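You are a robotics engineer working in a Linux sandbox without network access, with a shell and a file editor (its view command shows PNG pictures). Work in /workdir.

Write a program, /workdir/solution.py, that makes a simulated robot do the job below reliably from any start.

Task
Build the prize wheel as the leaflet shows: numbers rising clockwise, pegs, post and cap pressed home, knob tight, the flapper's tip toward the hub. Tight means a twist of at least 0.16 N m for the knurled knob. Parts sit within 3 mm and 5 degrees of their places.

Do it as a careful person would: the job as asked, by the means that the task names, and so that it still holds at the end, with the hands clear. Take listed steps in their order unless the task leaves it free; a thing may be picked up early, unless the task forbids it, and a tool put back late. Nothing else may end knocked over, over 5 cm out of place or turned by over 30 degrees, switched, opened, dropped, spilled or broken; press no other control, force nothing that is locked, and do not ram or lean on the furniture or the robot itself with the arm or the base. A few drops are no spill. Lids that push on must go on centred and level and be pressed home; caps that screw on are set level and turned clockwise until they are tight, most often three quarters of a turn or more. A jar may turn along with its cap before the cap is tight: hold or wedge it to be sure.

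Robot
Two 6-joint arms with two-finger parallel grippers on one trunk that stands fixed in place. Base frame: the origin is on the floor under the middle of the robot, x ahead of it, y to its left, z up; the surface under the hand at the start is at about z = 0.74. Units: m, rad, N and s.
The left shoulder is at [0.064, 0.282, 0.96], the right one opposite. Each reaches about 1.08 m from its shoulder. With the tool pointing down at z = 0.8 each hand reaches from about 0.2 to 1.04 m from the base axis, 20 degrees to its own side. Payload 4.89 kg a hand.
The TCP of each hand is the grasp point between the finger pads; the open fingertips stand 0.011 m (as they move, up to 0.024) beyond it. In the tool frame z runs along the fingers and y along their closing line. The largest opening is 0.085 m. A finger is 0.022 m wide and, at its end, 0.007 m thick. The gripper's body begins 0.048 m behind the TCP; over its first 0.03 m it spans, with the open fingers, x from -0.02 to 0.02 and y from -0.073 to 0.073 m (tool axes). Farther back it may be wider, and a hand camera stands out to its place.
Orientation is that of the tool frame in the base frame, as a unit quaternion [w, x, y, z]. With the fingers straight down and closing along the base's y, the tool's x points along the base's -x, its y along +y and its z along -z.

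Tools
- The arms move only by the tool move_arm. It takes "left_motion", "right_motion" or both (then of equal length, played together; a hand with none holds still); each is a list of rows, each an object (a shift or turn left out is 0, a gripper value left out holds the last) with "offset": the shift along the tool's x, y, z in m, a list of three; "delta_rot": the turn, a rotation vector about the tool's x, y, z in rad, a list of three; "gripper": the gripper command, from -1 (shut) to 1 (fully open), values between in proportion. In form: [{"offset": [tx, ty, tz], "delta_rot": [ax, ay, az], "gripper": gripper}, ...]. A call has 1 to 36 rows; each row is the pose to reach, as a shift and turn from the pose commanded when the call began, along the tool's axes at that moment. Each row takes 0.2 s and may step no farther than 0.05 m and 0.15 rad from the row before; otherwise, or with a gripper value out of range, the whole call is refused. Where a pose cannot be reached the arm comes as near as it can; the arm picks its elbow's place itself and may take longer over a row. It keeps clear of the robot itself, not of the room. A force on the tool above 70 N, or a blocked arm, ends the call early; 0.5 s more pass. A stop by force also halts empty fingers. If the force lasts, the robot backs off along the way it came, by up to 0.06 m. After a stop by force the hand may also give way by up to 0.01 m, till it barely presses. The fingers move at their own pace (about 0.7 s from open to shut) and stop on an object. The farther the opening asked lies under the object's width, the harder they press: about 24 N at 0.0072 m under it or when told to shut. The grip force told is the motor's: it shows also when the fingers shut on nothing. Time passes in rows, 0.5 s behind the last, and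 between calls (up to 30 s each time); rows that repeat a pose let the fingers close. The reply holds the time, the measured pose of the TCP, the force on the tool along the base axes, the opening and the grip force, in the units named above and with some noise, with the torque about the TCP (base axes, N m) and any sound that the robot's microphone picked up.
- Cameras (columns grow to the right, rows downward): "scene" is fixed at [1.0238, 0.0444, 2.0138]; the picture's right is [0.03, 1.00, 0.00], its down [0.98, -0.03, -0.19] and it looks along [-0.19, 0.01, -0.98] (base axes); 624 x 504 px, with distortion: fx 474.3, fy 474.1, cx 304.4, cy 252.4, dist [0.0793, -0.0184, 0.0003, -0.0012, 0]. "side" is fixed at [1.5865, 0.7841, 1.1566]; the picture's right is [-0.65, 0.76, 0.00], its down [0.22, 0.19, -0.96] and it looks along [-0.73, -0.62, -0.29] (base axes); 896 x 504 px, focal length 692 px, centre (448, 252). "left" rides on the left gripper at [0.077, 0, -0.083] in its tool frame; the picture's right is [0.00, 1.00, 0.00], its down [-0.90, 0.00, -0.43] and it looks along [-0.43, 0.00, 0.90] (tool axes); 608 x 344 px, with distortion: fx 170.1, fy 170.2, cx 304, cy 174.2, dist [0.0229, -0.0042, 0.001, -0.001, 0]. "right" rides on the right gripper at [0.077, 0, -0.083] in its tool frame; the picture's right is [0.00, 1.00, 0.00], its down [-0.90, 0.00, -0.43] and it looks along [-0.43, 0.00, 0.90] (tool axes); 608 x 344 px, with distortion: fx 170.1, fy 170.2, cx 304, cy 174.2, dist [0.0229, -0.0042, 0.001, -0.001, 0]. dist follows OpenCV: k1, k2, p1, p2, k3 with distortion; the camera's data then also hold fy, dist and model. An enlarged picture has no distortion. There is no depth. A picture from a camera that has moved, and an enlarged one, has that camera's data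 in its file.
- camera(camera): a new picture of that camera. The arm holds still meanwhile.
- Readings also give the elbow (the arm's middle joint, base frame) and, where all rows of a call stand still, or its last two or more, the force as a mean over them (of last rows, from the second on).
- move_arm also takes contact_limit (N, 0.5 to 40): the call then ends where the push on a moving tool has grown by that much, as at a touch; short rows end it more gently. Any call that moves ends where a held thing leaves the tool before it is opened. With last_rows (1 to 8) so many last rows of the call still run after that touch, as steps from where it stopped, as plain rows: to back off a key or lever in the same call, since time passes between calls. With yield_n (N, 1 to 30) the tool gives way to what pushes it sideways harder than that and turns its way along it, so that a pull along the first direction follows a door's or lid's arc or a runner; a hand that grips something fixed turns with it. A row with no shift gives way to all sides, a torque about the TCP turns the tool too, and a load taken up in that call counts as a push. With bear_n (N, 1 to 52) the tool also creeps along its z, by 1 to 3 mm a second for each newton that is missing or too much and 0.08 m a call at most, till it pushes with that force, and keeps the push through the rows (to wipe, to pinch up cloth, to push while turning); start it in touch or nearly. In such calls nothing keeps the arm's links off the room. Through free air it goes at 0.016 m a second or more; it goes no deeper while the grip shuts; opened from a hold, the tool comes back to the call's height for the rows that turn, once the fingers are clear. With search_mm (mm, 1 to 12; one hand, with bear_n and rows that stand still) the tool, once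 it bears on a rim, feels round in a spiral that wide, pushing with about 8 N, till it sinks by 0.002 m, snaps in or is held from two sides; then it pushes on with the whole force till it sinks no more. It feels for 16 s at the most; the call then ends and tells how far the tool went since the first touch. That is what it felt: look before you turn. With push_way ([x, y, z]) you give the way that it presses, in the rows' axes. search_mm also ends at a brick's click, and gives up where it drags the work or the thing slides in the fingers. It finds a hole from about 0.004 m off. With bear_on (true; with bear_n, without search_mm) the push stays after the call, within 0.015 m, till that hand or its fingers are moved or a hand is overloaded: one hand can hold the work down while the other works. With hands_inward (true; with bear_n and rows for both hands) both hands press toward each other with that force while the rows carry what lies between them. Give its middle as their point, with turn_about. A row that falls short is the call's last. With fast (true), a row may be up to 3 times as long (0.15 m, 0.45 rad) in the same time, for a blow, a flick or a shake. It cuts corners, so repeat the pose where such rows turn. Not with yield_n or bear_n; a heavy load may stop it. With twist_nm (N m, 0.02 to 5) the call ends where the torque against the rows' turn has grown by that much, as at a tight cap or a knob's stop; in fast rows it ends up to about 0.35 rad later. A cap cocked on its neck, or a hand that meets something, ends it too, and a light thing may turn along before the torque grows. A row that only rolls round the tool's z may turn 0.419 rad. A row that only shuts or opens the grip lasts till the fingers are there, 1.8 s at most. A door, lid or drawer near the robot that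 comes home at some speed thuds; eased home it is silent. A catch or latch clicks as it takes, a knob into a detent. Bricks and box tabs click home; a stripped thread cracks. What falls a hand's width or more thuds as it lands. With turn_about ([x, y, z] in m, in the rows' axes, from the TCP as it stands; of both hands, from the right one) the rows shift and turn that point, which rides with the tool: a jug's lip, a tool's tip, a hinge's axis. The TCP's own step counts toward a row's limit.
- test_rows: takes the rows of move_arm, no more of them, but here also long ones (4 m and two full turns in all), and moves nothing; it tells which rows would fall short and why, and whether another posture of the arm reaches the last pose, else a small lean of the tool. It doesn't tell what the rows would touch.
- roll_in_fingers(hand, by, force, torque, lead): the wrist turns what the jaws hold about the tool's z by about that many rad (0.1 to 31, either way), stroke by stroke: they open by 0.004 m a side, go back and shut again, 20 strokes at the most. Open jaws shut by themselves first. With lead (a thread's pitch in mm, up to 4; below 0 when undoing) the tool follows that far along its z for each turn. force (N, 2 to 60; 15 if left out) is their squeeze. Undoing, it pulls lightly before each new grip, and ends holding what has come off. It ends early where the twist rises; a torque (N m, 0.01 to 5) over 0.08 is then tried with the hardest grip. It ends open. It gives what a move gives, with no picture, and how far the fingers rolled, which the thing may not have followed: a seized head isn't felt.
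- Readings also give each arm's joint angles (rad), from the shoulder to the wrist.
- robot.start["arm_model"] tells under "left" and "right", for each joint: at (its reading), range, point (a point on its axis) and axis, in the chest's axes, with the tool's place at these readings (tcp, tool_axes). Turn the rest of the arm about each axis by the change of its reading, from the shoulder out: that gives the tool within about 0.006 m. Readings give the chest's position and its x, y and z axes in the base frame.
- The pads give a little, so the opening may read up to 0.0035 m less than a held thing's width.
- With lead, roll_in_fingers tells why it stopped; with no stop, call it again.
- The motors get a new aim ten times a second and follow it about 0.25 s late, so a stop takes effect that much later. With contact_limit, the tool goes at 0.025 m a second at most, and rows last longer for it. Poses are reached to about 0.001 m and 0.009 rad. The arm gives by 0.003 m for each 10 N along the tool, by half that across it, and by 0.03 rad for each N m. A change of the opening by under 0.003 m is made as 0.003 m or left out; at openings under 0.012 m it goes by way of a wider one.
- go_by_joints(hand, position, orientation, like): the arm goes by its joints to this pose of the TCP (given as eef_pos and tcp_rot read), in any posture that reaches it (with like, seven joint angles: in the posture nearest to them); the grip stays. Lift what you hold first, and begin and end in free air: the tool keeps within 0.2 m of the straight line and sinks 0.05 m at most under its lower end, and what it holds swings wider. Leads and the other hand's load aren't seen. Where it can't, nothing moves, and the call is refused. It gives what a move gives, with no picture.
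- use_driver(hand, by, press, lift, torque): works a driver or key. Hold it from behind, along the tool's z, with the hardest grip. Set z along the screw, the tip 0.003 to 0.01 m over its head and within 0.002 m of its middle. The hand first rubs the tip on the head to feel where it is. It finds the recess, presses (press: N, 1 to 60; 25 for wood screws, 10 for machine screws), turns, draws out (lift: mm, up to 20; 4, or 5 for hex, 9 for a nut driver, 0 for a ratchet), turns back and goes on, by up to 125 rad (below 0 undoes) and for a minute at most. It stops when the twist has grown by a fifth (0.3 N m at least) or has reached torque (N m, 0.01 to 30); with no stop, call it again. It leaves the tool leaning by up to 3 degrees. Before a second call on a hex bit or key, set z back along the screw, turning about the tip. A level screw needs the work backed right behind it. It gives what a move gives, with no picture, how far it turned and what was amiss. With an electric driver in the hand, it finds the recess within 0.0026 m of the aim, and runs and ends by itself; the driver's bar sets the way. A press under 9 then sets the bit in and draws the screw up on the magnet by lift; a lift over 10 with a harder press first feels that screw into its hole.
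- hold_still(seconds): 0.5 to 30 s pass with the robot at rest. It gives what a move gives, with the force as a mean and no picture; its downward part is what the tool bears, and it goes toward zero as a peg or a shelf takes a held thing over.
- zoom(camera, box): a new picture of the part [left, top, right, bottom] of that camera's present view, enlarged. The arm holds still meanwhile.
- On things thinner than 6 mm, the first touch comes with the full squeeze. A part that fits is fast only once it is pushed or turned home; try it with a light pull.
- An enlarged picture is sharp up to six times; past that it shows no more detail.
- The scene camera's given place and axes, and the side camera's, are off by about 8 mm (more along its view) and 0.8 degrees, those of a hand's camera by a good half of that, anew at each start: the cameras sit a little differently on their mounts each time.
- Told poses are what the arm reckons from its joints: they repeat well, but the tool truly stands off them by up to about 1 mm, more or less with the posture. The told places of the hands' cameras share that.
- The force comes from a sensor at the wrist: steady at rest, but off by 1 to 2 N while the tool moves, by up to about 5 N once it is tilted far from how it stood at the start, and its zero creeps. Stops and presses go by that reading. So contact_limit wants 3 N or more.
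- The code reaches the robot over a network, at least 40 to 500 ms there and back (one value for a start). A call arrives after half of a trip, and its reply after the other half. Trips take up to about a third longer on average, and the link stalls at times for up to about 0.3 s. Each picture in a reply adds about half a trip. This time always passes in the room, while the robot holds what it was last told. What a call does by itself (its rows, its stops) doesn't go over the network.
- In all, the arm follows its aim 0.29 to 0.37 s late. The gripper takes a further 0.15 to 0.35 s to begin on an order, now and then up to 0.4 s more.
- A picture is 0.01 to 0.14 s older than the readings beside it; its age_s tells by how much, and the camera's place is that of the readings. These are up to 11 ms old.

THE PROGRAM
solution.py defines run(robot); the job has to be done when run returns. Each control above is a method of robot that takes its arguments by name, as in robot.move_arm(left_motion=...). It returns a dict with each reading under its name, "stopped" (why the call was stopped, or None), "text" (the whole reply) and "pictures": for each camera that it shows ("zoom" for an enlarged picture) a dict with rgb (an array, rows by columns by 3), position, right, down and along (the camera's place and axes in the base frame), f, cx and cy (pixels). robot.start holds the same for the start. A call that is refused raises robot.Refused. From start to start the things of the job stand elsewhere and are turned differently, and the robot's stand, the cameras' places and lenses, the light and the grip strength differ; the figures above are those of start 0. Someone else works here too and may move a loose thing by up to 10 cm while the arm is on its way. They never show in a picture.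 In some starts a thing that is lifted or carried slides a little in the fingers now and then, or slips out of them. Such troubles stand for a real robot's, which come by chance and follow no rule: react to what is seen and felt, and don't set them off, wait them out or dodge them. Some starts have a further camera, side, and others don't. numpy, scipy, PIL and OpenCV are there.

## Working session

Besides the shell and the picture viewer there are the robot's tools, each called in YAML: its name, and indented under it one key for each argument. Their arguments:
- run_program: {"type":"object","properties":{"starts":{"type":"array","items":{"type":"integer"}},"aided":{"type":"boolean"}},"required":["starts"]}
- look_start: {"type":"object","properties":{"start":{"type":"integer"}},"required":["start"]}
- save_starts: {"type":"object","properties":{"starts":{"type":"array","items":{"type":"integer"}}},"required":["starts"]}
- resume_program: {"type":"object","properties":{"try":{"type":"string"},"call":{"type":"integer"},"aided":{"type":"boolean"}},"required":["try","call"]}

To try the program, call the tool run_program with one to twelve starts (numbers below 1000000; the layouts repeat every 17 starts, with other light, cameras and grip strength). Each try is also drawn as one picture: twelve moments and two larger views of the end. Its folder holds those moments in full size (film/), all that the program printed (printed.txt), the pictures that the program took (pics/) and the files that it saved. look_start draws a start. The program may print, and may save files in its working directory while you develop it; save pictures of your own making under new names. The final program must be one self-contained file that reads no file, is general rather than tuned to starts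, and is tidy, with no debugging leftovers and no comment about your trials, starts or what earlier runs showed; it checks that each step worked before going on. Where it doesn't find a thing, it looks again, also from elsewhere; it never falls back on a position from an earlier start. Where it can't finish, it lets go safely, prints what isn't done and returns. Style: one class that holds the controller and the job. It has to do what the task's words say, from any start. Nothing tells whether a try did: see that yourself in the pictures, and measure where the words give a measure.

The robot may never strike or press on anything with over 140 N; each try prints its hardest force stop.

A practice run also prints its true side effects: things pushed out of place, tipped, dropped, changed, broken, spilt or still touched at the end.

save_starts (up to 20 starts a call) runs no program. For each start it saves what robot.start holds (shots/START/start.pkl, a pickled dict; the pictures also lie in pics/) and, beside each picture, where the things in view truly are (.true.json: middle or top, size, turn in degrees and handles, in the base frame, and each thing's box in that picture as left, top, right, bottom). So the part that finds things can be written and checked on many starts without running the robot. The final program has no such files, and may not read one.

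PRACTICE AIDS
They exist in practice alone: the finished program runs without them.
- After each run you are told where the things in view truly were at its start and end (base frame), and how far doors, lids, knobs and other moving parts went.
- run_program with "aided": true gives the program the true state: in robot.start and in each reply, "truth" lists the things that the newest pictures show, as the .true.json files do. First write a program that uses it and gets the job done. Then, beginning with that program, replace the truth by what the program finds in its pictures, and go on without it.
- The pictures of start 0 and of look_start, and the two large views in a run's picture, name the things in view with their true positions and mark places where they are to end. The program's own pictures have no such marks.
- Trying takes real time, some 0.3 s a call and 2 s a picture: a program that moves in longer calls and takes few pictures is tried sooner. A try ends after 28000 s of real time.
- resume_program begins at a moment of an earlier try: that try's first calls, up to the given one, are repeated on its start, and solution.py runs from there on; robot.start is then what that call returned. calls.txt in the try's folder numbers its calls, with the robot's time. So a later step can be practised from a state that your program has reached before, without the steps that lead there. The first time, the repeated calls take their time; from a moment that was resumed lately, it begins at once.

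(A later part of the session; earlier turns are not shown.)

```bash
cd /workdir; cat src/h_eye.py
```

```text
    # ------------------------------------------------------------ looking

    def snap(self, camera, box=None):
        reply = self.call("zoom", camera=camera, box=[float(b) for b in box]) if box else self.call("camera", camera=camera)
        view = self.view_of(reply["pictures"]["zoom" if box else camera])
        view.pose = view.told @ self.trim[camera]
        for hand in HANDS:
            view.arms += placed(fingers(self.width(hand)) if hand == camera else HAND, self.tool(hand))
        return view

    def look(self, camera, centre, radius):
        """An enlarged view of what lies within a radius of a point."""
        lens = self.lens[camera]
        lens.pose = (self.tool(camera) @ self.mount[camera] if camera in HANDS else lens.told) @ self.trim[camera]
        around = self.project(lens, centre + radius * bevels(1))
        share = np.clip((np.ptp(around, axis=0) / lens.size).max(), 1 / 6, 1)
        corner = np.clip((around.min(0) + around.max(0) - share * lens.size) / 2, 0, (1 - share) * lens.size)
        return self.snap(camera, [*corner, *(corner + share * lens.size)])

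    def overview(self, camera):
        """A camera's whole view and enlarged parts of it."""
        size = self.lens[camera].size
        return [self.snap(camera)] + [self.snap(camera, [*corner * size, *(corner + 0.4) * size])
                                      for corner in grid((0, 0.3, 0.6), (0, 0.3, 0.6))]

    def adjust(self, camera, views, found, spread):
        """Trims a camera so that all its views show the base at one pose. found: where each shows it now."""
        start, trim, amounts = self.things["base"].T, self.trim[camera], np.zeros(12)
        for reach in (30, 6, 4, 3, 2, 2):
            T, fits = nudged(start, (amounts * spread)[:6]), []
            for view, guess in zip(views, found or [T] * len(views)):
                rows, miss, weight = self.edge_rows(view, BASE, guess, 3 if found else reach)
                axes, lever = view.pose[:3, :3], guess[:3, 3] - view.pose[:3, 3]
                by_camera = -np.c_[rows[:, :3] @ axes, (rows[:, 3:] + np.cross(lever, rows[:, :3])) @ axes]
                fits.append((np.c_[rows, by_camera] * spread, miss + rows @ twist_between(T, guess), weight * 0.3))
            rows, miss, weight = map(np.concatenate, zip(*fits))
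            amounts += self.robust_step(rows, miss, weight, amounts, reach)
            self.trim[camera], found = trim @ nudged(np.eye(4), (amounts * spread)[6:]), None
            for view in views:
                view.pose = view.told @ self.trim[camera]
        self.set_thing("base", nudged(start, (amounts * spread)[:6]))
        support = np.mean((weight > 0) & (np.abs(miss) < 1.5)) if len(miss) else 0
        self.note("adjust", camera, support, twist_between(np.eye(4), self.trim[camera]) / MM, self.things["base"].T[:3, 3])
        if support < 0.4:
            raise Trouble(f"the {camera} camera doesn't show the base clearly")

    def vantages(self, hand, centre, distance, room):
        """Roomy poses of the tool from which its camera sees a point, the easiest first."""
        tools = np.array([shift(*centre) @ turn(z=yaw) @ DOWN @ turn(x=side) @ turn(y=tilt) @ shift(-0.03, 0, -distance)
                          for yaw, side, tilt in grid(np.arange(0, 360, 20), (-15, 0, 15), (-25, -12, 0, 15)) * DEG])
        joints = self.joints_for(hand, tools)
        free = self.room(hand, tools, hand_spheres(OPEN), self.solids(), 2 * room).min(1) > room
        cost = np.abs(joints[:, 5]) + np.abs(joints[:, 3:5] - (0, np.pi / 2)).sum(1)
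        able = np.flatnonzero(free & self.in_range(joints) & (joints[:, 2] > 0.4) & (np.abs(joints[:, 5]) < 2))
        return tools[able[cost[able].argsort()]]

    def calibrate(self, hand):
        """Finds how the hand's camera truly sits, from unlike views of the base."""
        tools = self.vantages(hand, self.things["base"].T[:3, 3] + 20 * MM * UP, 0.16, 40 * MM)
        if not len(tools):
            raise Trouble(f"the {hand} hand can't look at the base")
        chosen = [0]
        for _ in range(3):
            chosen.append(np.min([norm(rotvec(inverse(tools[k]) @ tools) * (2, 2, 1)) for k in chosen], 0).argmax())
        views, found = [], []
        for k in sorted(chosen, key=lambda k: self.joints_for(hand, tools[k])[5]):
            self.travel(hand, tools[k], OPEN)
            T = self.things["base"].T
            view = self.look(hand, carry(T, np.array([25, 0, 20]) * MM), 0.13)
            view.screens = self.solids(["base"])
            T = self.match(view, BASE, T, 15 * MM if views else 45 * MM, 0.1, 12)[0]
            T, support = self.refine([view], BASE, T, np.diag([8 * MM] * 3 + [0.02] * 3), (8, 6, 4, 3, 2))
            self.note("calibrate", hand, support, T[:3, 3])
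            if support > 0.4:
                views.append(view)
                found.append(T)
                self.set_thing("base", shift(*T[:2, 3], TABLE) @ turn(z=heading(T)))
        if len(views) < 3:
            raise Trouble(f"the {hand} camera doesn't find the base")
        self.adjust(hand, views, found, np.array([0.02, 0.02, 0, 0, 0, 0.1] + [5 * MM] * 3 + [0.01] * 3))

    def get_bearings(self):
        """Charts the table and brings all cameras into agreement about the base."""
        self.trim = dict.fromkeys(self.lens, np.eye(4))
        self.park()
        self.chart_things(self.overview("scene"), list(KINDS))
        for hand in HANDS:
            if "base" not in self.things:
                self.chart_things(self.overview(hand), self.missing(KINDS))
        if "base" not in self.things:
            raise Trouble("the base isn't to be seen")
        seen = self.things["base"].T
        for hand in HANDS:
            self.calibrate(hand)
        self.park()
        close = self.look("scene", carry(seen, np.array([25, 0, 20]) * MM), 0.13)
        close.screens = self.solids(["base"])
        seen = self.match(close, BASE, seen, 25 * MM, 0.1, 12)[0]
        seen = self.refine([close], BASE, seen, np.diag([0.01, 0.01, 0.03, 0, 0, 0.05]), (8, 6, 4, 3, 2))[0]
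        self.adjust("scene", [close], [seen], np.array([0] * 6 + [8 * MM, 8 * MM, 25 * MM] + [0.015] * 3))
        self.table = self.chart_things(self.overview("scene"), [name for name in KINDS if name != "base"]).limits
        self.seek()

    def missing(self, names):
        return [name for name in names if name not in self.things]

    def survey(self):
        """Finds the work and all loose parts anew."""
        self.park()
        self.find_work()
        if "leaflet" in self.things:
            self.locate(self.look("scene", self.middle("leaflet"), 0.3), "leaflet", 15 * MM)
        self.chart_things(self.overview("scene"), [name for name in ("rack", *SEATS) if not self.fitted(name)], self.ghosts)
        self.seek()

    def find_work(self):
        """Follows the base, with all that is on it, if it has been pushed away."""
        top = "wheel" if self.fitted("wheel") else "base"
        T = self.things[top].T
        view = self.look("scene", T[:3, 3], 0.24)
        view.screens = self.solids([top])
        found, support = self.match(view, KINDS[top].body, T, 0.11, steps=25)
        self.note("work", top, support, found)
        if support > 0.5 and norm((found - T)[:2, 3]) > 5 * MM:
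            self.set_thing("base", shift(*(found - T)[:2, 3]) @ self.things["base"].T)
            view.screens = self.solids(["base"])
            self.set_thing("base", self.match(view, BASE, self.things["base"].T, 3 * MM, np.pi)[0])

    def look_down(self, centre, distance):
        """Brings the handier hand's camera over a point. Returns the hand, or None if none gets there."""
        for hand in sorted(HANDS, key=lambda hand: norm(self.tool(hand)[:3, 3] - centre)):
            tools = self.vantages(hand, centre, distance, 25 * MM)
            if len(tools):
                self.travel(hand, tools[self.chance.integers(min(len(tools), 1 + 8 * self.doubt))], OPEN)
                return hand
        return None

    def seek(self):
        """Looks for missing things with the hand cameras: from afar, from around the base, and in their seats."""
        base = self.things["base"].T
        for spot in (*HANDS, *carry(base, np.c_[polar(0.2, np.arange(4) * 90 * DEG), np.zeros(4)])):
            if self.missing(KINDS):
                self.note("seek", self.missing(KINDS), spot)
                hand = spot if isinstance(spot, str) else self.look_down(spot, 0.2)
                if hand:
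                    self.chart_things(self.overview(hand), self.missing(KINDS))
        for name in self.missing(self.due()):
            host, seats = self.seats(name)
            for seat in seats[::len(ROUND) if len(seats) >= len(ROUND) else 1]:
                hand = name not in self.things and self.look_down((self.things[host].T @ seat)[:3, 3], 0.12)
                if hand:
                    self.measure_seat(hand, name)
                    self.set_thing(name, self.things[host].T @ seat, seat)
                    if not self.sighted(hand, name, 0.65):
                        del self.things[name]

    def locate(self, view, name, slide):
        """Measures a thing that stands near its recorded pose. Returns whether the view shows it there."""
        sort, T = KINDS[name], self.things[name].T
        view.screens = self.solids([name])
        guesses = [T]
        if name in PEGS and not self.fitted(name):
            middle = shift(*carry(T, np.array([0, 0, 20 * MM])))
            guesses = middle @ spins(4) @ inverse(middle) @ T
        swing = 0 if sort.turns == 1 or name == "rack" else 2.5 / sort.turns
        T, support = self.best_fit(view, sort.body, [self.match(view, sort.body, guess, slide, swing) for guess in guesses])
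        if name == "wheel":
            T = self.wheel_turn(view, T)
        self.note("locate", name, support, T, view)
        if support > 0.55:
            self.move_thing(name, T)
        return support > 0.55

    def wheel_turn(self, view, T):
        """The wheel's pose, turned so that ribs, segments and holes lie as the view shows them."""
        riders = [name for name in SEGMENTS + PEGS if self.fitted(name)]
        view.screens = self.solids(["wheel", *riders])
        face = joined(RIBS, MOUTHS, *[moved(KINDS[name].body, self.things[name].seat) for name in riders])
        spin = np.diag([0.5 * MM, 0.5 * MM, 0, 0, 0, 0.02])
        for _ in range(2):
            T = self.sweep(view, face, T, grid(*[[0]] * 5, span(30 * DEG, 0.5 * DEG)), 1.5)[0]
            T = T @ turn(z=self.sectors_off(view, T) * 60 * DEG)
        T = self.refine([view], face, T, spin, (4, 3, 2))[0]
        return self.refine([view], shape([WHEEL.edges, MOUTHS.edges], WHEEL.cones, WHEEL.solids + face.solids), T, spin, (4, 3, 2))[0]

    def sectors_off(self, view, T):
        """By how many sectors the wheel is turned against T, as the segments' colours tell."""
        if not self.fitted(SEGMENTS[0]):
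            return 0
        first = self.things[SEGMENTS[0]].seat @ shift(z=11 * MM)
        spots = np.array([carry(T @ spin @ first, grid((-18, 0, 18), (-18, 18), [0]) * MM) for spin in spins(6)])
        pixels = self.project(view, spots)
        shown = (pixels > 0).all(-1) & (pixels < view.size).all(-1)
        shown &= ~hidden(view.arms + view.screens, spots.reshape(-1, 3), view.pose[:3, 3]).reshape(shown.shape)
        if shown.any(1).sum() < 3:
            return 0
        hues = (np.log(self.sample(view.rgb, pixels)) @ TONE_PLANES.T)[shown][:, 1:] / GAMMA
        colours = np.array([COLOURS[KINDS[name if self.fitted(name) else "wheel"].colour][0][1:] for name in SEGMENTS])
        misses = [hues - colours[(k - np.nonzero(shown)[0]) % 6] for k in range(6)]
        return int(np.argmin([norm(miss - np.median(miss, 0)).mean() + 0.04 * (k > 0) for k, miss in enumerate(misses)]))

    def middle(self, name):
        return carry(self.things[name].T, KINDS[name].corners.mean(0))

    def measure(self, hand, name):
        """Measures a loose part and the things next to it."""
        sort, centre = KINDS[name], self.middle(name)
        view = self.look(hand, centre, sort.radius + 25 * MM)
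        if not self.locate(view, name, 14 * MM):
            self.ghosts.append(self.things[name].T[:3, 3])
            raise Trouble(f"the {name} isn't where it was")
        for other, thing in list(self.things.items()):
            near = gaps(thing.solids, centre[None], np.array([sort.radius]), 1.0)[0] < 25 * MM
            if near and other != name and thing.seat is None and other not in ("base", "leaflet", "post"):
                self.locate(view, other, 7 * MM)

    def measure_work(self, hand):
        """Measures where the base stands and how the wheel is turned on it."""
        base, top = self.things["base"].T, "wheel" if self.fitted("wheel") else "base"
        if not self.locate(self.look(hand, carry(base, np.array([20, 0, 30]) * MM), 0.125), top, 8 * MM):
            raise Trouble(f"the {top} isn't where it was")
        T = self.things[top].T
        off = (T - base)[:2, 3]
        if top == "wheel" and norm(off) > WHEEL_PLAY:
            self.set_thing("base", shift(*off - WHEEL_PLAY * unit(off)) @ base)
            self.move_thing("wheel", T)

    def measure_seat(self, hand, name):
        """Measures the place that a part goes to. The held wheel hides its own."""
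        if name != "wheel":
            self.measure_work(hand)
        if name == "post":
            base, arm = self.things["base"].T, shift(SOCKET * MM)
            self.locate(self.look(hand, carry(base @ arm, 15 * MM * UP), 35 * MM), "base", 4 * MM)
            socket = (self.things["base"].T @ arm)[:3, 3]
            self.set_thing("base", shift(*socket) @ turn(z=np.arctan2(*(socket - base[:3, 3])[1::-1])) @ inverse(arm))
        elif SEATS[name][0] == "post":
            self.locate(self.look(hand, self.middle("post"), 40 * MM), "post", 3 * MM)

    def fit_load(self, view, tool):
        """The held part's pose. It may have slid or swung between the pads since it was last seen."""
        body, T = KINDS[self.held.name].body, tool @ self.held.grip
        axes, pivot = tool[:3, :3].T, carry(tool, np.array([0, 0, fingertip(self.held.width) - 5 * MM]))
        moves = np.block([[axes, 0 * axes], [np.cross(axes, T[:3, 3] - pivot), axes]])
        blur = max(0.6 * MM * view.f / norm(pivot - view.pose[:3, 3]), 1.5)
        fits = [(doubt, *self.refine([view], body, guess, moves * freedom)) for doubt, twists, freedom in SLIPS
                for guess in self.sweep(view, body, T, twists @ moves, blur)]
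        vague = min(20 * MM / KINDS[self.held.name].radius, 1)  # a small part shows less of how it leans
        return max(fits, key=lambda fit: fit[2] - vague * fit[0] - 15 * norm((fit[1] - T)[:3, 3]))[1:]

    def measure_load(self):
        """Measures how the held part sits in the fingers."""
        hand, name = self.held.hand, self.held.name
        tool = self.tool(hand)
        view = self.look(hand, self.middle(name), 0.7 * KINDS[name].radius + 14 * MM)
        T, support = self.fit_load(view, tool)
        self.note("load", name, support, T, view, twist_between(self.held.grip, inverse(tool) @ T) / MM)
        if support < 0.45:
            raise Trouble(f"the {name} doesn't sit in the fingers as it should")
        self.held.grip = inverse(tool) @ T
        self.set_thing(name, T)

    def sighted(self, hand, name, least):
        """Looks whether a part lies at its seat. A segment that lies awry there counts as loose again."""
        sort, T = KINDS[name], self.things[name].T
        view = self.look(hand, self.middle(name), sort.radius + 14 * MM)
        view.screens = self.solids([name])
        if name == "flapper":
            found, support = self.match(view, sort.body, T, 2 * MM, np.pi, 2)
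        elif FITTINGS[name].home is None:
            found, support = self.match(view, sort.body, T, 6 * MM, 0.1 * (name in SEGMENTS))
        else:
            aside = span(2 * MM, 1 * MM)
            shifts = grid(aside, aside, np.arange(0, FITTINGS[name].entry, 0.5 * MM), [0], [0], [0])
            freedom = np.diag([1 * MM] * 3 + [0.03, 0.03, 0])
            found, support = self.best_fit(view, sort.body, [self.refine([view], sort.body, guess, freedom, (8, 6, 4, 3, 2))
                                                             for guess in self.sweep(view, sort.body, T, shifts, 3.0)])
        off = twist_between(T, found)
        self.note("inspect", name, support, found, view, twist_between(np.eye(4), inverse(T) @ found) / MM)
        if support > least and name == "flapper":
            self.move_thing(name, T @ turn(z=off[5]))
        elif support > least and name in SEGMENTS and (norm(off[:2]) > 2 * MM or abs(off[5]) > 2.5 * DEG):
            self.set_thing(name, found)
        return support > least

    def review(self, names):
        """Takes a clear look at fitted parts. Those that aren't there count as missing."""
        hand = self.look_down(np.mean([self.middle(name) for name in names], 0), 0.12)
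        if hand:
            self.measure_work(hand)
        for name in names:
            if not hand or not self.sighted(hand, name, 0.5):
                del self.things[name]
                self.home.discard(name)

    def inspect(self, hand, name):
        """Makes sure that a part that was let go is at its seat."""
        self.measure_work(hand)
        if name != "wheel" and not self.sighted(hand, name, 0.6):
            self.review([name])
        if name not in self.things:
            raise Trouble(f"the {name} isn't in its seat")
```

```bash
cd /workdir; cat src/c_link.py src/d_arm.py; cat offl.py t_plan.py pr.sh build.py
```

```text
class Trouble(Exception):
    """A step did not work out."""


class WheelBuilder:
    """The controller and the job."""

    def __init__(self, robot):
        self.robot = robot
        self.reading = dict(robot.start)
        self.lens = {camera: self.view_of(robot.start["pictures"][camera]) for camera in ("scene", *HANDS)}
        self.mount = {hand: inverse(self.tool(hand)) @ self.lens[hand].told for hand in HANDS}
        self.trim = dict.fromkeys(self.lens, np.eye(4))  # from each camera's told pose to its true one
        self.unloaded = dict.fromkeys(HANDS, np.zeros(3))  # the force that each hand reads in free air
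        self.things = {}
        self.held = None
        self.home = set()  # the parts that are pressed or screwed home
        self.focus = None  # the part that is being fitted or pressed
        self.table = None
        self.ghosts = []  # places where a close look did not bear the scene camera out
        self.doubt = 0  # setbacks since the last progress; they make the planner try other ways
        self.chance = np.random.default_rng(0)

    def set_thing(self, name, T, seat=None):
        """Records where a thing is. A seat is its pose on the thing that carries it."""
        skirt = SKIRT if name == "wheel" and seat is not None else []
        self.things[name] = Record(T=T, seat=seat, solids=placed(KINDS[name].body.solids + skirt, T))
        for other, thing in self.things.items():
            if thing.seat is not None and SEATS[other][0] == name:
                self.set_thing(other, T @ thing.seat, thing.seat)

    def move_thing(self, name, T):
        seat = self.things[name].seat
        self.set_thing(name, T, seat if seat is None else inverse(self.things[SEATS[name][0]].T) @ T)

    def fitted(self, name):
        return name in self.things and self.things[name].seat is not None

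    # ------------------------------------------------------------ moving

    def call(self, control, **arguments):
        try:
            reply = getattr(self.robot, control)(**arguments)
        except self.robot.Refused as refusal:
            raise Trouble(f"{control} was refused: {refusal}")
        self.reading.update(reply)
        if "snap" in str(reply.get("heard")):
            self.home.add(self.focus)
        if self.held:
            name, hand = self.held.name, self.held.hand
            self.set_thing(name, self.tool(hand) @ self.held.grip)
            if "left the tool" in str(reply.get("stopped")) or self.width(hand) < self.held.width - 5 * MM:
                self.note("DROP", name, self.things[name].T)
                self.held = None
                del self.things[name]
                raise Trouble(f"the {name} slipped out of the fingers")
        return reply

    def tool(self, hand):
        return pose(self.reading[hand + "_eef_pos"], Rotation.from_quat(np.roll(self.reading[hand + "_tcp_rot"], -1)).as_matrix())

    def width(self, hand):
        return self.reading[hand + "_width"]

    def force(self, hand):
        return self.reading[hand + "_force"] - self.unloaded[hand]

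    def rows(self, hand, tools, width=None):
        local = inverse(self.tool(hand)) @ np.array(tools)
        grip = {} if width is None else dict(gripper=float(np.clip(2 * width / OPEN - 1, -1, 1)))
        return [dict(offset=T[:3, 3].tolist(), delta_rot=w.tolist(), **grip) for T, w in zip(local, rotvec(local))]

    def move(self, hand, tools, width=None, **options):
        """Plays one row for each pose. Returns whether a touch ended it, as was asked."""
        stopped = self.call("move_arm", **{hand + "_motion": self.rows(hand, tools, width)}, **options)["stopped"]
        if stopped and "as was asked" not in stopped and "search_mm" not in options:
            raise Trouble(f"the {hand} hand was {stopped}")
        return bool(stopped)

    def follow(self, hand, way, width=None, pace=1.0, **options):
        """Moves the tool along a list of close poses. Returns whether a touch ended it."""
        way = np.array(way)
        steps = np.maximum(norm(np.diff(way[:, :3, 3], axis=0)) / ROW_SHIFT,
                           norm(rotvec(way[1:] @ np.linalg.inv(way[:-1]))) / ROW_TURN) / pace
        done = np.r_[0, np.cumsum(steps + 1e-9)]
        marks = np.interp(np.linspace(0, done[-1], int(done[-1]) + 2)[1:], done, np.arange(len(way)))
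        tools = [nudged(way[k], twist_between(way[k], way[k + 1]) * (mark - k))
                 for mark, k in zip(marks, np.minimum(np.int32(marks), len(way) - 2))]
        while tools:
            near = norm(rotvec(inverse(self.tool(hand)) @ np.array(tools[:35]))) < 2.0
            count = np.r_[near, False].argmin()
            batch, tools = tools[:count], tools[count:]
            if self.move(hand, batch + batch[-1:], width, **options):
                return True
            if norm(self.tool(hand)[:3, 3] - batch[-1][:3, 3]) > 8 * MM and not options:
                raise Trouble(f"the {hand} hand fell short")
        return False

    def slide(self, hand, goal, width=None, **options):
        """Moves the tool in a straight line. Returns whether a touch ended it."""
        return self.follow(hand, self.line(self.tool(hand), goal), width, **options)

    def go(self, hand, way, width=None, pace=1.0):
        """Moves the tool through free air, along a way or straight to a pose."""
        self.follow(hand, way if way.ndim == 3 else self.line(self.tool(hand), way), width, pace)
        self.unloaded[hand] = np.array(self.reading[hand + "_force"])

    def grip(self, hand, width):
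        self.move(hand, [self.tool(hand)], width)

    def relax(self, hand):
        """Takes back the push of the arm, which gives like a spring."""
        for _ in range(3):
            if norm(self.force(hand)) > 3:
                self.move(hand, [shift(*self.force(hand) * GIVE) @ self.tool(hand)] * 2)

    def travel(self, hand, goal, width=None):
        """Parks the other hand and brings this one to a pose, over or around all things."""
        other = HANDS[hand == "left"]
        if norm(twist_between(self.tool(other), PARKED[other])) > 0.03:
            self.go(other, self.route(other, PARKED[other], self.width(other)))
        off = twist_between(self.tool(hand), goal)
        if norm(off[:3]) > 2 * MM or norm(off[3:]) > 0.02 or (width is not None and abs(width - self.width(hand)) > 4 * MM):
            self.go(hand, self.route(hand, goal, max(self.width(hand), width or 0)), width)

    def park(self):
        self.travel("left", PARKED["left"])

    def rise(self):
        """Lifts both hands from where they start and parks them, clear of the view and of all things."""
        motions = {}
        for hand in HANDS:
            start, end = self.tool(hand), PARKED[hand]
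            top = pose((*start[:2, 3], end[2, 3]), start[:3, :3])
            tools = [nudged(a, twist_between(a, b) * k / count) for a, b, count in ((start, top, 4), (top, end, 12))
                     for k in range(1, count + 1)]
            motions[hand + "_motion"] = self.rows(hand, tools + [end])
        self.call("move_arm", **motions)

    # ------------------------------------------------------------ the arms and the room around them

    @staticmethod
    def joints_for(hand, tools):
        """Pan, lift, elbow, pitch, bend and roll that give the tool these poses, elbow up."""
        x, z, place = (tools[..., :3, k] * MIRROR[hand] for k in (0, 2, 3))
        wrist = place - HAND_LENGTH * z - SHOULDER
        pan = np.arctan2(wrist[..., 1], wrist[..., 0]) - np.arcsin(WRIST_ASIDE / np.maximum(norm(wrist[..., :2]), WRIST_ASIDE))
        out = np.stack([np.cos(pan), np.sin(pan), 0 * pan], -1)
        bend = np.arccos(np.clip((z * np.cross(UP, out)).sum(-1), -1, 1))
        pitch = np.arctan2(-(z * out).sum(-1), -z[..., 2])
        back = np.sin(pitch)[..., None] * UP - np.cos(pitch)[..., None] * out
        far, high = ((wrist + WRIST_LINK * back) * out).sum(-1), wrist[..., 2] + WRIST_LINK * back[..., 2]
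        elbow = np.arccos(np.clip((far ** 2 + high ** 2 - UPPER_ARM ** 2 - FOREARM ** 2) / (2 * UPPER_ARM * FOREARM), -1, 1))
        lift = np.arctan2(far, high) - np.arctan2(FOREARM * np.sin(elbow), UPPER_ARM + FOREARM * np.cos(elbow))
        roll = np.arctan2((z * np.cross(back, x)).sum(-1), (back * x).sum(-1))
        return np.stack([pan, lift, elbow, pitch, bend, roll], -1)

    @staticmethod
    def arm_at(hand, joints):
        """The tool's poses at rows of joints, and the centres of the spheres that fill the arm."""
        (s1, s2, _, s4, s5, s6), (c1, c2, _, c4, c5, c6) = np.sin(joints).T[..., None], np.cos(joints).T[..., None]
        slope = joints[:, 1:3].sum(1)[:, None]
        out, aside = np.c_[c1, s1, 0 * c1], np.c_[-s1, c1, 0 * c1]
        upper, fore = UPPER_ARM * (s2 * out + c2 * UP), FOREARM * (np.sin(slope) * out + np.cos(slope) * UP)
        link = c4 * out - s4 * UP
        z = c5 * aside - s5 * (s4 * out + c4 * UP)
        x = -c6 * link - s6 * np.cross(z, link)
        limbs = np.stack([upper, fore, aside, WRIST_LINK * link], 1)
        place = SHOULDER + upper + fore + WRIST_ASIDE * aside + WRIST_LINK * link + HAND_LENGTH * z
        x, z, place = (v * MIRROR[hand] for v in (x, z, place))
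        tools = np.tile(np.eye(4), (len(joints), 1, 1))
        tools[:, :3] = np.stack([x, np.cross(z, x), z, place], -1)
        return tools, (SHOULDER + ARM_SPHERES[:, :4] @ limbs) * MIRROR[hand]

    def in_range(self, joints):
        return ((joints > JOINT_LIMITS[0]) & (joints < JOINT_LIMITS[1])).all(-1)

    def solids(self, without=()):
        return [s for name, thing in self.things.items() if name not in without for s in thing.solids]

    def room(self, hand, tools, spheres, solids, most=12 * MM):
        """The free room around each sphere of the hand and the arm, at each pose of the tool."""
        centres = np.concatenate([spheres[:, :3] @ tools[:, :3, :3].transpose(0, 2, 1) + tools[:, None, :3, 3],
                                  self.arm_at(hand, self.joints_for(hand, tools))[1]], 1)
        radii = np.r_[spheres[:, 3], ARM_SPHERES[:, 4]]
        other = [s for low in (0, -0.12) for s in placed(HAND, shift(z=low) @ PARKED[HANDS[hand == "left"]])]
        room = gaps(solids + other, centres.reshape(-1, 3), np.tile(radii, len(tools)), most).reshape(centres.shape[:2])
        over_table = centres[..., 2] - radii - TABLE - np.where(radii > 40 * MM, 15 * MM, 0)
        return np.where((over_table < 0) | (radii > 20 * MM), np.minimum(room, over_table), room)

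    def effort(self, hand, tools, width, solids):
        """How awkward it is to bring the tool straight down to each pose; infinite where it can't be done."""
        joints, above = self.joints_for(hand, tools), self.joints_for(hand, shift(z=HOVER) @ tools)
        able = self.in_range(joints) & self.in_range(above) & (np.abs(joints - above)[:, 5] < 1)
        cost = np.full(len(tools), np.inf)
        if able.any():
            spheres = hand_spheres(width)
            wanted = np.r_[np.maximum(2 * MM + 0.08 * norm(spheres[:, :3]), 5 * MM), [26 * MM] * len(ARM_SPHERES)]
            room = self.room(hand, tools[able], spheres, solids, 26 * MM)
            tight = np.maximum(1 - room / wanted, 0) ** 3
            _, _, elbow, _, bend, roll = joints[able].T
            posture = 0.02 * roll ** 2 + 0.3 * (bend - np.pi / 2) ** 2 + 2 * np.maximum(elbow - 2.2, 0) \
                + 2 * np.maximum(0.55 - np.minimum(elbow, above[able, 2]), 0)
            blocked = (room < np.where(wanted > 20 * MM, -3 * MM, 0.8 * MM)).any(1)
            cost[able] = np.where(blocked, np.inf, posture + 0.1 * tight.sum(1) + 1.5 * tight[:, wanted > 8 * MM].max(1)
                                  + GRAZE_COST * (room.min(1) < 0.8 * MM))
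        return cost + 0.4 * self.doubt * self.chance.random(len(cost))

    def possible(self, hand, tool, width, solids):
        """Whether a pose that differs a little from the planned one will still do."""
        return self.in_range(self.joints_for(hand, tool)) and self.room(hand, tool[None], hand_spheres(width), solids).min() > -4 * MM

    @staticmethod
    def line(start, goal):
        twist = twist_between(start, goal)
        count = int(max(norm(twist[:3]) / (5 * MM), norm(twist[3:]) / 0.03)) + 1
        return np.array([nudged(start, twist * k / count) for k in range(count + 1)])

    def column(self, hand, tool, height):
        """The joints that raise the tool to a height: straight up, but inward where the arm is too short."""
        joints = self.joints_for(hand, self.line(tool, shift(z=max(height - tool[2, 3], 0)) @ tool))
        joints[:, 1:3] += np.maximum(min(0.3, joints[0, 2]) - joints[:, 2:3], 0) * (-0.48, 1)
        return joints

    def load_spheres(self):
        """Spheres, in the tool's frame, around the part that is held."""
        edges = KINDS[self.held.name].body.edges[:, :3]
        points = carry(self.held.grip, edges[::len(edges) // 100 + 1])
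        return np.c_[points, np.full(len(points), 1 * MM)]

    def route(self, hand, goal, width):
        """The lowest free way to the goal: up, over by the joints, and down."""
        start, spheres, solids = self.tool(hand), hand_spheres(width), self.solids()
        if self.held and self.held.hand == hand:
            spheres, solids = np.vstack([spheres, self.load_spheres()]), self.solids([self.held.name])
        ways = []
        for height in TABLE + np.array([0.0, 0.1, 0.13, 0.16, 0.2, 0.25, 0.31, 0.38, 0.45]):
            up, down = self.column(hand, start, height), self.column(hand, goal, height)[::-1]
            count = int(np.abs(down[0] - up[-1]) @ (1, 0.7, 0.5, 0.4, 0.3, 0.15) / 0.012) + 2
            way = self.arm_at(hand, np.vstack([up, np.linspace(up[-1], down[0], count), down]))[0]
            room = self.room(hand, way, spheres, solids + GROUND, WAY_ROOM).min(1)
            gone = np.r_[0, np.cumsum(norm(np.diff(way[:, :3, 3], axis=0)))]
            wanted = np.minimum(np.minimum(room[0] + 0.1 * gone, room[-1] + 0.1 * (gone[-1] - gone)), WAY_ROOM)
            ways.append(((room - wanted).min(), room.min() - min(room[0], room[-1], 3 * MM), way))
            if ways[-1][0] > -2 * MM:
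                return way
        _, spare, way = max(ways, key=lambda entry: entry[1] + 0.1 * entry[0])
        if spare < -2 * MM:
            raise Trouble(f"the {hand} hand has no free way")
        return way

import pickle,time,sys,glob
from mont import mont
exec(''.join(open(f).read() for f in sorted(glob.glob('/workdir/src/[a-y]_*.py'))))
class V(WheelBuilder):
    def __init__(self): self.things={}; self.notes=[]; self.held=None; self.doubt=0; self.table=None; self.chance=np.random.default_rng(0)
    def note(self,*a): self.notes.append(a)
np.set_printoptions(precision=3,suppress=True,linewidth=160)
def to8(im): return np.clip(np.maximum(im,0)**(1/GAMMA)*255-14,0,255).astype(np.uint8)[:,:,::-1].copy()
def replay(f):
    keep,name,T,things,held,tools=pickle.load(open(f,'rb'))
    v=Record(**keep); v.rgb=v.rgb.astype(np.float32)
    S=V()
    for n,(t,seat) in things.items(): S.set_thing(n,t,seat)
    S.held=held and Record(**held); S.tools=tools
    return S,v,name,T
def draw(S,v,body,T,im=None,col=(255,0,255)):
    if im is None: im=to8(v.rgb)
    for p in S.seen_edges(v,body,T)[1]: cv2.circle(im,(int(p[0]*16),int(p[1]*16)),10,col,-1,cv2.LINE_AA,4)
    return im
def state(f):
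    S=V(); d=pickle.load(open(f,'rb')); things=d.pop('things'); vars(S).update(d)
    for n,(T,seat) in things.items(): S.set_thing(n,T,seat)
    return S
def put(S,hand,T):
    S.reading[hand+'_eef_pos']=T[:3,3]; S.reading[hand+'_tcp_rot']=np.roll(Rotation.from_matrix(T[:3,:3]).as_quat(),1)
import json,os
def overviews(run):
    """[(camera, [pictures])] of each overview that a run took"""
    fs=sorted(glob.glob(f'runs/{run}/pics/*.json'),key=lambda f:int(os.path.basename(f).split('_')[0])); out=[]
    for k,f in enumerate(fs):
        n,c=os.path.basename(f)[:-5].split('_')
        if int(n)>0 and c!='zoom': out.append((c,fs[k:k+10]))
    return out
def views_of(S,cam,fs):
    vs=[]
    for f in fs:
        d=json.load(open(f)); d['rgb']=cv2.imread(f[:-5]+'.png')[:,:,::-1]
        v=S.view_of(d); v.pose=v.told@S.trim[cam]
        if cam=='scene': v.arms=[x for h in HANDS for x in placed(HAND,PARKED[h])]
        else: v.arms=placed(fingers(OPEN),v.told@inverse(S.mount[cam]))
        vs.append(v)
    return vs
def chart_image(S,chart,z=2):
    im=np.clip(np.exp(chart.tones@np.linalg.inv(TONE_PLANES).T)*150,0,255).astype(np.uint8)[:,:,::-1].copy()
    im=cv2.resize(im,None,fx=z,fy=z,interpolation=cv2.INTER_CUBIC); eye=chart.views[0].pose[:3,3]
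    for n,th in S.things.items():
        p,_=outline_of(KINDS[n].body,carry(inverse(th.T),eye)); p=carry(th.T,p); r=p-eye
        q=(eye[:2]+r[:,:2]*(eye[2]-CHART_LEVEL)/-r[:,2:]-CHART_CORNER)/CELL*z+0.5
        for a in q[::2]: cv2.circle(im,(int(a[1]*16),int(a[0]*16)),10,(255,0,255),-1,cv2.LINE_AA,4)
    return im
from offl import *
for s in map(int,sys.argv[1:]) if len(sys.argv)>1 else range(17):
    S=V()
    G=pickle.load(open(f'survey/layout{s}.pkl','rb'))
    for n,T in G.items(): S.set_thing(n,T)
    b=G['base'][:2,3]; S.table=np.array([[b[0]-0.42,b[1]-0.58],[b[0]+0.4,b[1]+0.6]])
    out=[];t0=time.time()
    def show(m):
        n=m.name
        if hasattr(m,'step'): return n[:3]+n[-1]+':%sDRAG(%.2f,%.2f)/%.1f'%(m.hand[0].upper(),*m.step[:2,3],m.cost)
        return n[:3]+n[-1]+':%s%+d%s/%.1f'%(m.hand[0].upper(),round(m.hold.tilt/DEG),'~'*m.hold.rough,m.cost)+('>(%.2f,%.2f)'%tuple(m.place[:2,3]) if hasattr(m,'place') else 'T%d'%round(m.turn/DEG) if m.turn else '')
    for names in STEPS:
        for k in range(30):
            loose=[n for n in names if not S.fitted(n)]
            if not loose: break
            try: m=S.choose(loose)
            except Trouble:
                n=loose[0]; out.append('NONE-%s(%.2f,%.2f)'%(n,*S.things[n].T[:2,3])); S.set_thing(n,S.things[SEATS[n][0]].T@S.seats(n)[1][0],S.seats(n)[1][0]); continue
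            n=m.name
            if m.cost>1.5: out.append(('EARLY ' if n not in names else '')+show(m))
            if hasattr(m,'step'): S.set_thing(n,m.step@S.things[n].T); continue
            if hasattr(m,'place'): S.set_thing(n,m.place); continue
            host=SEATS[n][0]
            if m.turn: S.move_thing(host,S.things[host].T@turn(z=m.turn))
            seat=m.seat if n!='post' else SEATS[n][1][0]
            S.set_thing(n,S.things[host].T@seat,seat)
    print(s,'%.0fs'%(time.time()-t0),' '.join(out),flush=True)
#!/bin/bash
# ./pr.sh RUNDIRPREFIX [width] [regex]
cat runs/$1*/printed.txt | grep -v '^ *$' | grep -v 'stop: stopped in row .* hand): the force on the tool changed' | grep -v '^    \|^  File\|^== checkpoint' | grep -E "${3:-.}" | cut -c1-${2:-200}
"""python3 build.py [final] [state=FILE] [stop=NAME] [extra=FILE]"""
import sys,glob,re,base64,zlib
opt=dict(a.split('=') if '=' in a else (a,1) for a in sys.argv[1:])
src=''.join(open(f).read() for f in sorted(glob.glob('/workdir/src/[a-y]_*.py')))
if 'final' in opt:
    src=''.join(l for l in src.splitlines(True) if not re.match(r'\s*self\.(note|checkpoint)\(',l))
else:
    dev=open('/workdir/src/z_dev.py').read()
    if 'state' in opt: dev=dev.replace('STATE = None','STATE = %r'%base64.b64encode(zlib.compress(open(opt['state'],'rb').read())).decode())
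    if 'stop' in opt: dev=dev.replace('STOP = None','STOP = %r'%opt['stop'])
    src+=dev
    if 'extra' in opt: src+=open(opt['extra']).read()
open('/workdir/solution.py','w').write(src)
compile(src,'solution.py','exec')
print(len(src.splitlines()),'lines')
```

```bash
cd /workdir; cat src/e_fit.py src/f_find.py
```

```text
    # ------------------------------------------------------------ fitting shapes to pictures

    @staticmethod
    def view_of(picture):
        """A picture as a pinhole view with smooth, nearly linear colours."""
        rgb, f = np.asarray(picture["rgb"], np.uint8), float(picture["f"])
        if picture.get("dist") is not None:
            K = np.array([[f, 0, picture["cx"]], [0, picture.get("fy", f), picture["cy"]], [0, 0, 1]])
            rgb = cv2.undistort(rgb, K, np.asarray(picture["dist"], float), None, K * [[1], [f / K[1, 1]], [1]])
        rgb = cv2.GaussianBlur(((rgb.astype(np.float32) + DARK) / 255) ** GAMMA, (0, 0), 0.8)
        axes = Rotation.from_matrix(np.array([picture["right"], picture["down"], picture["along"]]).T)
        told = pose(picture["position"], axes.as_matrix())
        centre = np.array([picture["cx"], picture["cy"] * f / picture.get("fy", f)]) + PIXEL_SHIFT
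        return Record(rgb=rgb, told=told, pose=told, f=f, centre=centre, size=np.array(rgb.shape[1::-1]),
                      arms=[], screens=[])

    @staticmethod
    def project(view, points):
        local = (points - view.pose[:3, 3]) @ view.pose[:3, :3]
        return view.centre + view.f * local[..., :2] / np.maximum(local[..., 2:], 1e-3)

    @staticmethod
    def sample(image, pixels):
        flat = np.asarray(pixels, np.float32).reshape(-1, 2)
        square = np.resize(flat, (len(flat) // 512 + 1, 512, 2))
        values = cv2.remap(image, square, None, cv2.INTER_LINEAR, borderMode=cv2.BORDER_REPLICATE)
        return values.reshape(-1, *image.shape[2:])[:len(flat)].reshape(*pixels.shape[:-1], *image.shape[2:])

    def seen_edges(self, view, body, T):
        """The shape's edge points that the view should show, their pixels and edge normals."""
        eye = view.pose[:3, 3]
        points, tangents = outline_of(body, carry(inverse(T), eye))
        points, tangents = carry(T, points), tangents @ T[:3, :3].T
        pixels = self.project(view, points)
        keep = (pixels > 4).all(1) & (pixels < view.size - 5).all(1)
        keep[keep] = ~hidden(view.screens, points[keep], eye)
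        keep[keep] = ~hidden(view.arms, eye + 1.4 * (points[keep] - eye), eye)  # also before the fingers' own edges
        points, pixels = points[keep], pixels[keep]
        along = unit(self.project(view, points + tangents[keep] * 1e-4) - pixels)
        return points, pixels, along[:, ::-1] * (1, -1)

    def edge_rows(self, view, body, T, reach):
        """How a twist of the shape moves its edges, how far the picture's lie off them, and their weights."""
        points, pixels, normals = self.seen_edges(view, body, T)
        if len(points) < 12:
            return np.zeros((0, 6)), np.zeros(0), np.zeros(0)
        steps = np.arange(-reach - 2, reach + 3)
        line = pixels[:, None] + normals[:, None] * steps[:, None]
        along = normals[:, None, ::-1] * (1, -1)
        profile = sum(self.sample(view.rgb, line + along * k) for k in (-1.5, 0, 1.5))
        profile = profile / profile.mean(1, keepdims=True) @ COLOUR_PLANES.T / GAMMA
        slope = norm(profile[:, 2:] - profile[:, :-2]) / 2
        before, middle, after = slope[:, :-2], slope[:, 1:-1], slope[:, 2:]
        peak = (middle >= before) & (middle > after) & (middle > EDGE_FLOOR)
        merit = peak * np.sqrt(middle) * np.exp(-0.5 * (steps[2:-2] / (0.7 * reach)) ** 2)
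        index = np.arange(len(points)), merit.argmax(1)
        a, b, c = before[index], middle[index], after[index]
        miss = steps[2:-2][index[1]] + 0.5 * (a - c) / np.minimum(a - 2 * b + c, -1e-9)
        weight = peak[index] * b / (b + 2 * EDGE_FLOOR)
        local = (points - view.pose[:3, 3]) @ view.pose[:3, :3]
        pull = np.c_[normals, -(normals * local[:, :2]).sum(1) / local[:, 2]] * view.f / local[:, 2:]
        pull = pull @ view.pose[:3, :3].T
        return np.c_[pull, np.cross(points - T[:3, 3], pull)], np.where(peak[index], miss, 0), weight

    @staticmethod
    def robust_step(rows, miss, weight, amounts, reach):
        """The change of the amounts, each likely within one, that best explains the misses."""
        step = np.zeros(len(amounts))
        for _ in range(4):
            w = weight / (1 + ((miss - rows @ step) / (0.4 * reach)) ** 2)
            step = np.linalg.solve(rows.T @ (rows * w[:, None]) + np.eye(len(step)), rows.T @ (w * miss) - amounts)
        return step

    def refine(self, views, body, T, freedom, reaches=(6, 4, 3, 2, 2)):
        """Fits the shape's pose to the edges. The rows of freedom are the likely twists.

        Returns the pose and how well the pictures bear it out, from 0 to 1."""
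        amounts, start, support = np.zeros(len(freedom)), T, 0.0
        for reach in reaches:
            rows, miss, weight = map(np.concatenate, zip(*[self.edge_rows(v, body, T, reach) for v in views]))
            if not len(rows):
                return start, 0.0
            rows = rows @ freedom.T
            step = self.robust_step(rows, miss, weight * min(1, 60 * len(views) / len(rows)), amounts, reach)
            amounts += step
            T = nudged(start, amounts @ freedom)
            support = float(np.mean(np.minimum(1.5 * weight, 1) * (np.abs(miss - rows @ step) < 1.5)))
        return T, support

    def sweep(self, view, body, T, twists, blur):
        """A few of T's twisted copies: those whose outlines lie on the strongest edges, the best first."""
        points, _, normals = self.seen_edges(view, body, T)
        if len(points) < 12:
            return [T]
        pick = slice(None, None, len(points) // 120 + 1)
        arms, normals = points[pick] - T[:3, 3], normals[pick]
        turns = Rotation.from_rotvec(twists[:, 3:]).as_matrix()
        pixels = self.project(view, arms @ turns.transpose(0, 2, 1) + (T[:3, 3] + twists[:, :3])[:, None])
        smooth = np.log(cv2.GaussianBlur(view.rgb, (0, 0), blur)) @ COLOUR_PLANES.T / GAMMA
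        jump = norm(self.sample(smooth, pixels + normals * blur) - self.sample(smooth, pixels - normals * blur))
        merit, best = (jump / (jump + 0.15)).mean(1), []
        while len(best) < 4 and merit.max() > 0:
            best.append(merit.argmax())
            merit[norm(pixels - pixels[best[-1]]).mean(1) < 2.5 * blur] = 0
        return [nudged(T, twists[k]) for k in best] or [T]

    def contrast(self, view, body, T):
        """How sharply the colour changes across the shape's edges, from 0 to 1."""
        _, pixels, normals = self.seen_edges(view, body, T)
        inner, outer = (np.log(self.sample(view.rgb, pixels + side * normals)) for side in (-1.5, 1.5))
        jump = norm((outer - inner) @ COLOUR_PLANES.T) / GAMMA
        return float((jump / (jump + 0.1)).sum() / max(len(jump), 12))

    def match(self, view, body, T, slide, swing=0.0, steps=8):
        """Finds a shape that stands within slide and swing of T, at T's height."""
        scale = view.f / norm(T[:3, 3] - view.pose[:3, 3])
        step = max(slide / steps, 1.5 / scale)
        angles = span(swing, step / norm(body.edges[:, :3]).max())
        twists = grid(span(slide, step), span(slide, step), [0], [0], [0], angles)
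        T = self.sweep(view, body, T, twists, max(0.7 * step * scale, 1.2))[0]
        freedom = np.diag([4 * MM, 4 * MM, 0.3 * MM, 0, 0, 0.1 if swing else 0])
        return self.refine([view], body, T, freedom, (int(1.5 * step * scale) + 1, 4, 3, 2, 2))

    def best_fit(self, view, body, fits):
        """Of some poses with their supports, the one that explains the most of a view."""
        return max(fits, key=lambda fit: fit[1] * len(self.seen_edges(view, body, fit[0])[0]) ** 0.5)

    # ------------------------------------------------------------ finding things on the table

    def chart(self, views):
        """The table from above: each cell's colour against that of the bare table around it."""
        cells = np.c_[grid(*map(np.arange, CHART_SIZE)) * CELL + CHART_CORNER, np.full(np.prod(CHART_SIZE), CHART_LEVEL)]
        total = np.zeros((*CHART_SIZE, 4), np.float32)
        for view in views:
            pixels = self.project(view, cells).reshape(*CHART_SIZE, 2).astype(np.float32)
            weight = np.clip(np.minimum(pixels, view.size - 1 - pixels).min(-1), 0, 99).astype(np.float32)
            weight *= (view.f / norm(cells - view.pose[:3, 3]).reshape(CHART_SIZE) * MM) ** 4
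            weight[self.shadow(view.arms, view.pose[:3, 3], 3)] = 0
            total += np.dstack([cv2.remap(view.rgb, pixels, None, cv2.INTER_LINEAR), weight > 0]) * weight[..., None]
        shown = total[..., 3] > 0
        light = np.log(np.maximum(total[..., :3], 1e-15) / np.maximum(total[..., 3:], 1e-12)) / GAMMA
        smooth = cv2.GaussianBlur(light, (0, 0), 0.8)
        slope = np.hypot(cv2.Sobel(smooth, -1, 1, 0), cv2.Sobel(smooth, -1, 0, 1)).max(-1) / 8
        flat = cv2.morphologyEx(np.uint8(shown & (slope < 0.02)), cv2.MORPH_OPEN, np.ones((5, 5), np.uint8))
        limits = self.table if self.table is not None else self.extent(self.largest(flat))
        top = ((cells[:, :2] >= limits[0]) & (cells[:, :2] < limits[1])).all(1).reshape(CHART_SIZE)
        bare = self.largest(flat & top)
        known = np.dstack([light, np.ones(CHART_SIZE, np.float32)]) * bare[..., None] + (0, 0, 0, 1e-9)
        around = cv2.GaussianBlur(known, (0, 0), 6) + 0.02 * cv2.GaussianBlur(known, (0, 0), 20) \
            + 1e-4 * known.mean((0, 1))
        return Record(tones=(light - around[..., :3] / around[..., 3:]) @ TONE_PLANES.T, free=top & shown,
                      views=views, limits=limits)

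    @staticmethod
    def extent(bare):
        """The near and far corners of the table top."""
        limits = [np.flatnonzero(count >= 0.4 * count.max())[[0, -1]] for count in
                  (np.ptp(np.where(bare, k, k[bare].mean()), axis=1 - a) * (bare.mean(1 - a) > 0.1)
                   for a, k in enumerate(np.indices(CHART_SIZE)[::-1]))]
        return np.array(limits).T * CELL + CHART_CORNER

    @staticmethod
    def largest(mask):
        _, labels, sizes, _ = cv2.connectedComponentsWithStats(np.uint8(mask), connectivity=4)
        return labels == 1 + np.r_[sizes[1:, cv2.CC_STAT_AREA], 0].argmax()

    @staticmethod
    def shadow(solids, eye, border=0):
        """The chart's cells that the solids cover, as seen from the eye."""
        mask = np.zeros(CHART_SIZE, np.uint8)
        for s in solids:
            rays = s.corners - eye
            flat = eye[:2] + rays[:, :2] * (eye[2] - CHART_LEVEL) / np.maximum(-rays[:, 2:], 0.01)
            cells = np.int32(np.round(8 * (flat - CHART_CORNER)[:, ::-1] / CELL))
            cv2.fillConvexPoly(mask, cv2.convexHull(np.ascontiguousarray(cells)), 1, shift=3)
        return cv2.dilate(mask, np.ones((2 * border + 1,) * 2, np.uint8)) > 0

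    @staticmethod
    def likeness(tones, colour):
        middle, spread = COLOURS[colour]
        return np.float32(1 / (1 + (((tones - middle) / spread) ** 2).sum(-1) ** 2))

    def spots(self, chart, sort):
        """The free places whose colours best fill the sort's outline and end there: poses and merits."""
        like = self.likeness(chart.tones, sort.colour) * chart.free
        solids = placed(sort.body.solids, sort.rest)
        half = int(sort.radius / CELL) + 6
        patch = cv2.boxFilter(like, -1, (half, half))
        rows, columns = np.nonzero(patch >= 0.2 * patch.max())
        first = np.maximum([rows.min() - half, columns.min() - half], 0)
        like, taken = (np.float32(a[first[0]:rows.max() + half, first[1]:columns.max() + half]) for a in (like, ~chart.free))
        best, angles = np.zeros_like(like), np.zeros_like(like)
        for spin in spins(sort.turns):
            inside = np.zeros((2 * half + 1,) * 2, np.uint8)
            for s in placed(solids, spin):
                cells = np.int32(np.round(8 * (s.corners[:, 1::-1] / CELL + half)))
                cv2.fillConvexPoly(inside, cv2.convexHull(np.ascontiguousarray(cells)), 1, shift=3)
            border = cv2.dilate(inside, np.ones((7, 7), np.uint8)) - inside
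            kernel = np.float32(inside / inside.sum() - 0.7 * border / border.sum())
            merit = cv2.filter2D(like, -1, kernel, borderType=cv2.BORDER_CONSTANT) \
                - cv2.filter2D(taken, -1, np.float32(0.3 * border / border.sum()))
            angles[merit > best], best = heading(spin), np.maximum(merit, best)
        found = []
        while len(found) < (8 if sort.turns == 1 else 3) and best.max() > 0.12:
            _, merit, _, cell = cv2.minMaxLoc(best)
            place = shift(*(CHART_CORNER + (first + cell[::-1]) * CELL), TABLE)
            found.append((place @ turn(z=angles[cell[::-1]]) @ sort.rest, merit))
            cv2.circle(best, cell, half - 3, 0, -1)
        return found

    def spot_leaflet(self, chart):
        """The leaflet's foot is the straight edge that its bluish paper turns toward the base."""
        paper = np.uint8((chart.tones[..., 1:].sum(-1) < -0.06) & chart.free)
        for change, size in ((cv2.MORPH_OPEN, 2), (cv2.MORPH_CLOSE, 5)):
            paper = cv2.morphologyEx(paper, change, np.ones((size, size), np.uint8))
        outline = cv2.findContours(np.uint8(self.largest(paper)), cv2.RETR_EXTERNAL, cv2.CHAIN_APPROX_NONE)[0]
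        points = np.vstack(outline or [np.zeros((1, 1, 2))])[:, 0, ::-1] * CELL + CHART_CORNER
        facing = np.arctan2(*(self.things["base"].T[:2, 3] - points.mean(0))[::-1])
        lines = []
        for angle in facing + span(40 * DEG, 0.5 * DEG):
            ahead = points @ polar(1, angle)
            lines += [(angle, points[np.abs(ahead - level) < 3 * MM]) for level in ahead.max() - np.arange(40) * CELL]
        angle, foot = max(lines, key=lambda line: len(line[1]))
        middle = np.percentile(foot, (2, 98), axis=0).mean(0)
        return shift(*middle, TABLE) @ turn(z=angle) @ LEAN, len(foot) * CELL / 0.42

    def best_view(self, views, T, radius):
        """The most enlarged view that shows this much around T, else the one that shows the most."""
        def worth(view):
            pixel, scale = self.project(view, T[:3, 3]), view.f / norm(T[:3, 3] - view.pose[:3, 3])
            room = np.minimum(pixel, view.size - pixel).min() / scale
            return min(room, radius), round(np.log(scale), 1), room
        return max(views, key=worth)

    def find(self, chart, name, ghosts):
        """Looks for a thing in the free part of the chart, but not at the ghosts. Returns its pose, or None."""
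        sort = KINDS[name]
        guesses = [self.spot_leaflet(chart)] if name == "leaflet" else self.spots(chart, sort)
        if name == "post" and "rack" in self.things:
            guesses = [(self.things["rack"].T @ shift(end * POST_IN_RACK * MM, 0, 15 * MM), 0.6) for end in (-1, 1)]
        if name in PEGS:
            guesses += [(T @ shift(z=40 * MM) @ turn(x=np.pi), merit) for T, merit in guesses]
        fits = [(1.35 + 0.35 * min(17 * MM / sort.radius, 1), None)]  # shadows pass for small things more easily
        for T, merit in guesses:
            view = self.best_view(chart.views, T, min(sort.radius, 0.22))
            view.screens = self.solids(without=[name])
            slide = np.clip(0.15 * sort.radius, 3 * MM, 9 * MM)
            T, support = self.match(view, sort.body, T, slide, 0 if sort.turns == 1 else 2.5 / sort.turns)
            support += self.contrast(view, sort.body, T)
            self.note("find", name, merit, support, T)
            if all(norm(ghost - T[:3, 3]) > 6 * MM for ghost in ghosts):
                fits.append((support + 0.5 * merit, T))
        return max(fits, key=lambda fit: fit[0])[1]

    def chart_things(self, views, names, ghosts=()):
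        """Finds the named things, the large ones first, beside all others. Returns the chart."""
        chart = self.chart(views)
        for name in names:
            self.things.pop(name, None)
        for name in [None] + [name for name in KINDS if name in names]:
            T = name and self.find(chart, name, ghosts)
            if T is not None:
                self.set_thing(name, T)
            for eye in {tuple(view.pose[:3, 3]) for view in views}:
                chart.free &= ~self.shadow(self.solids(), np.array(eye), 1)
        return chart
```

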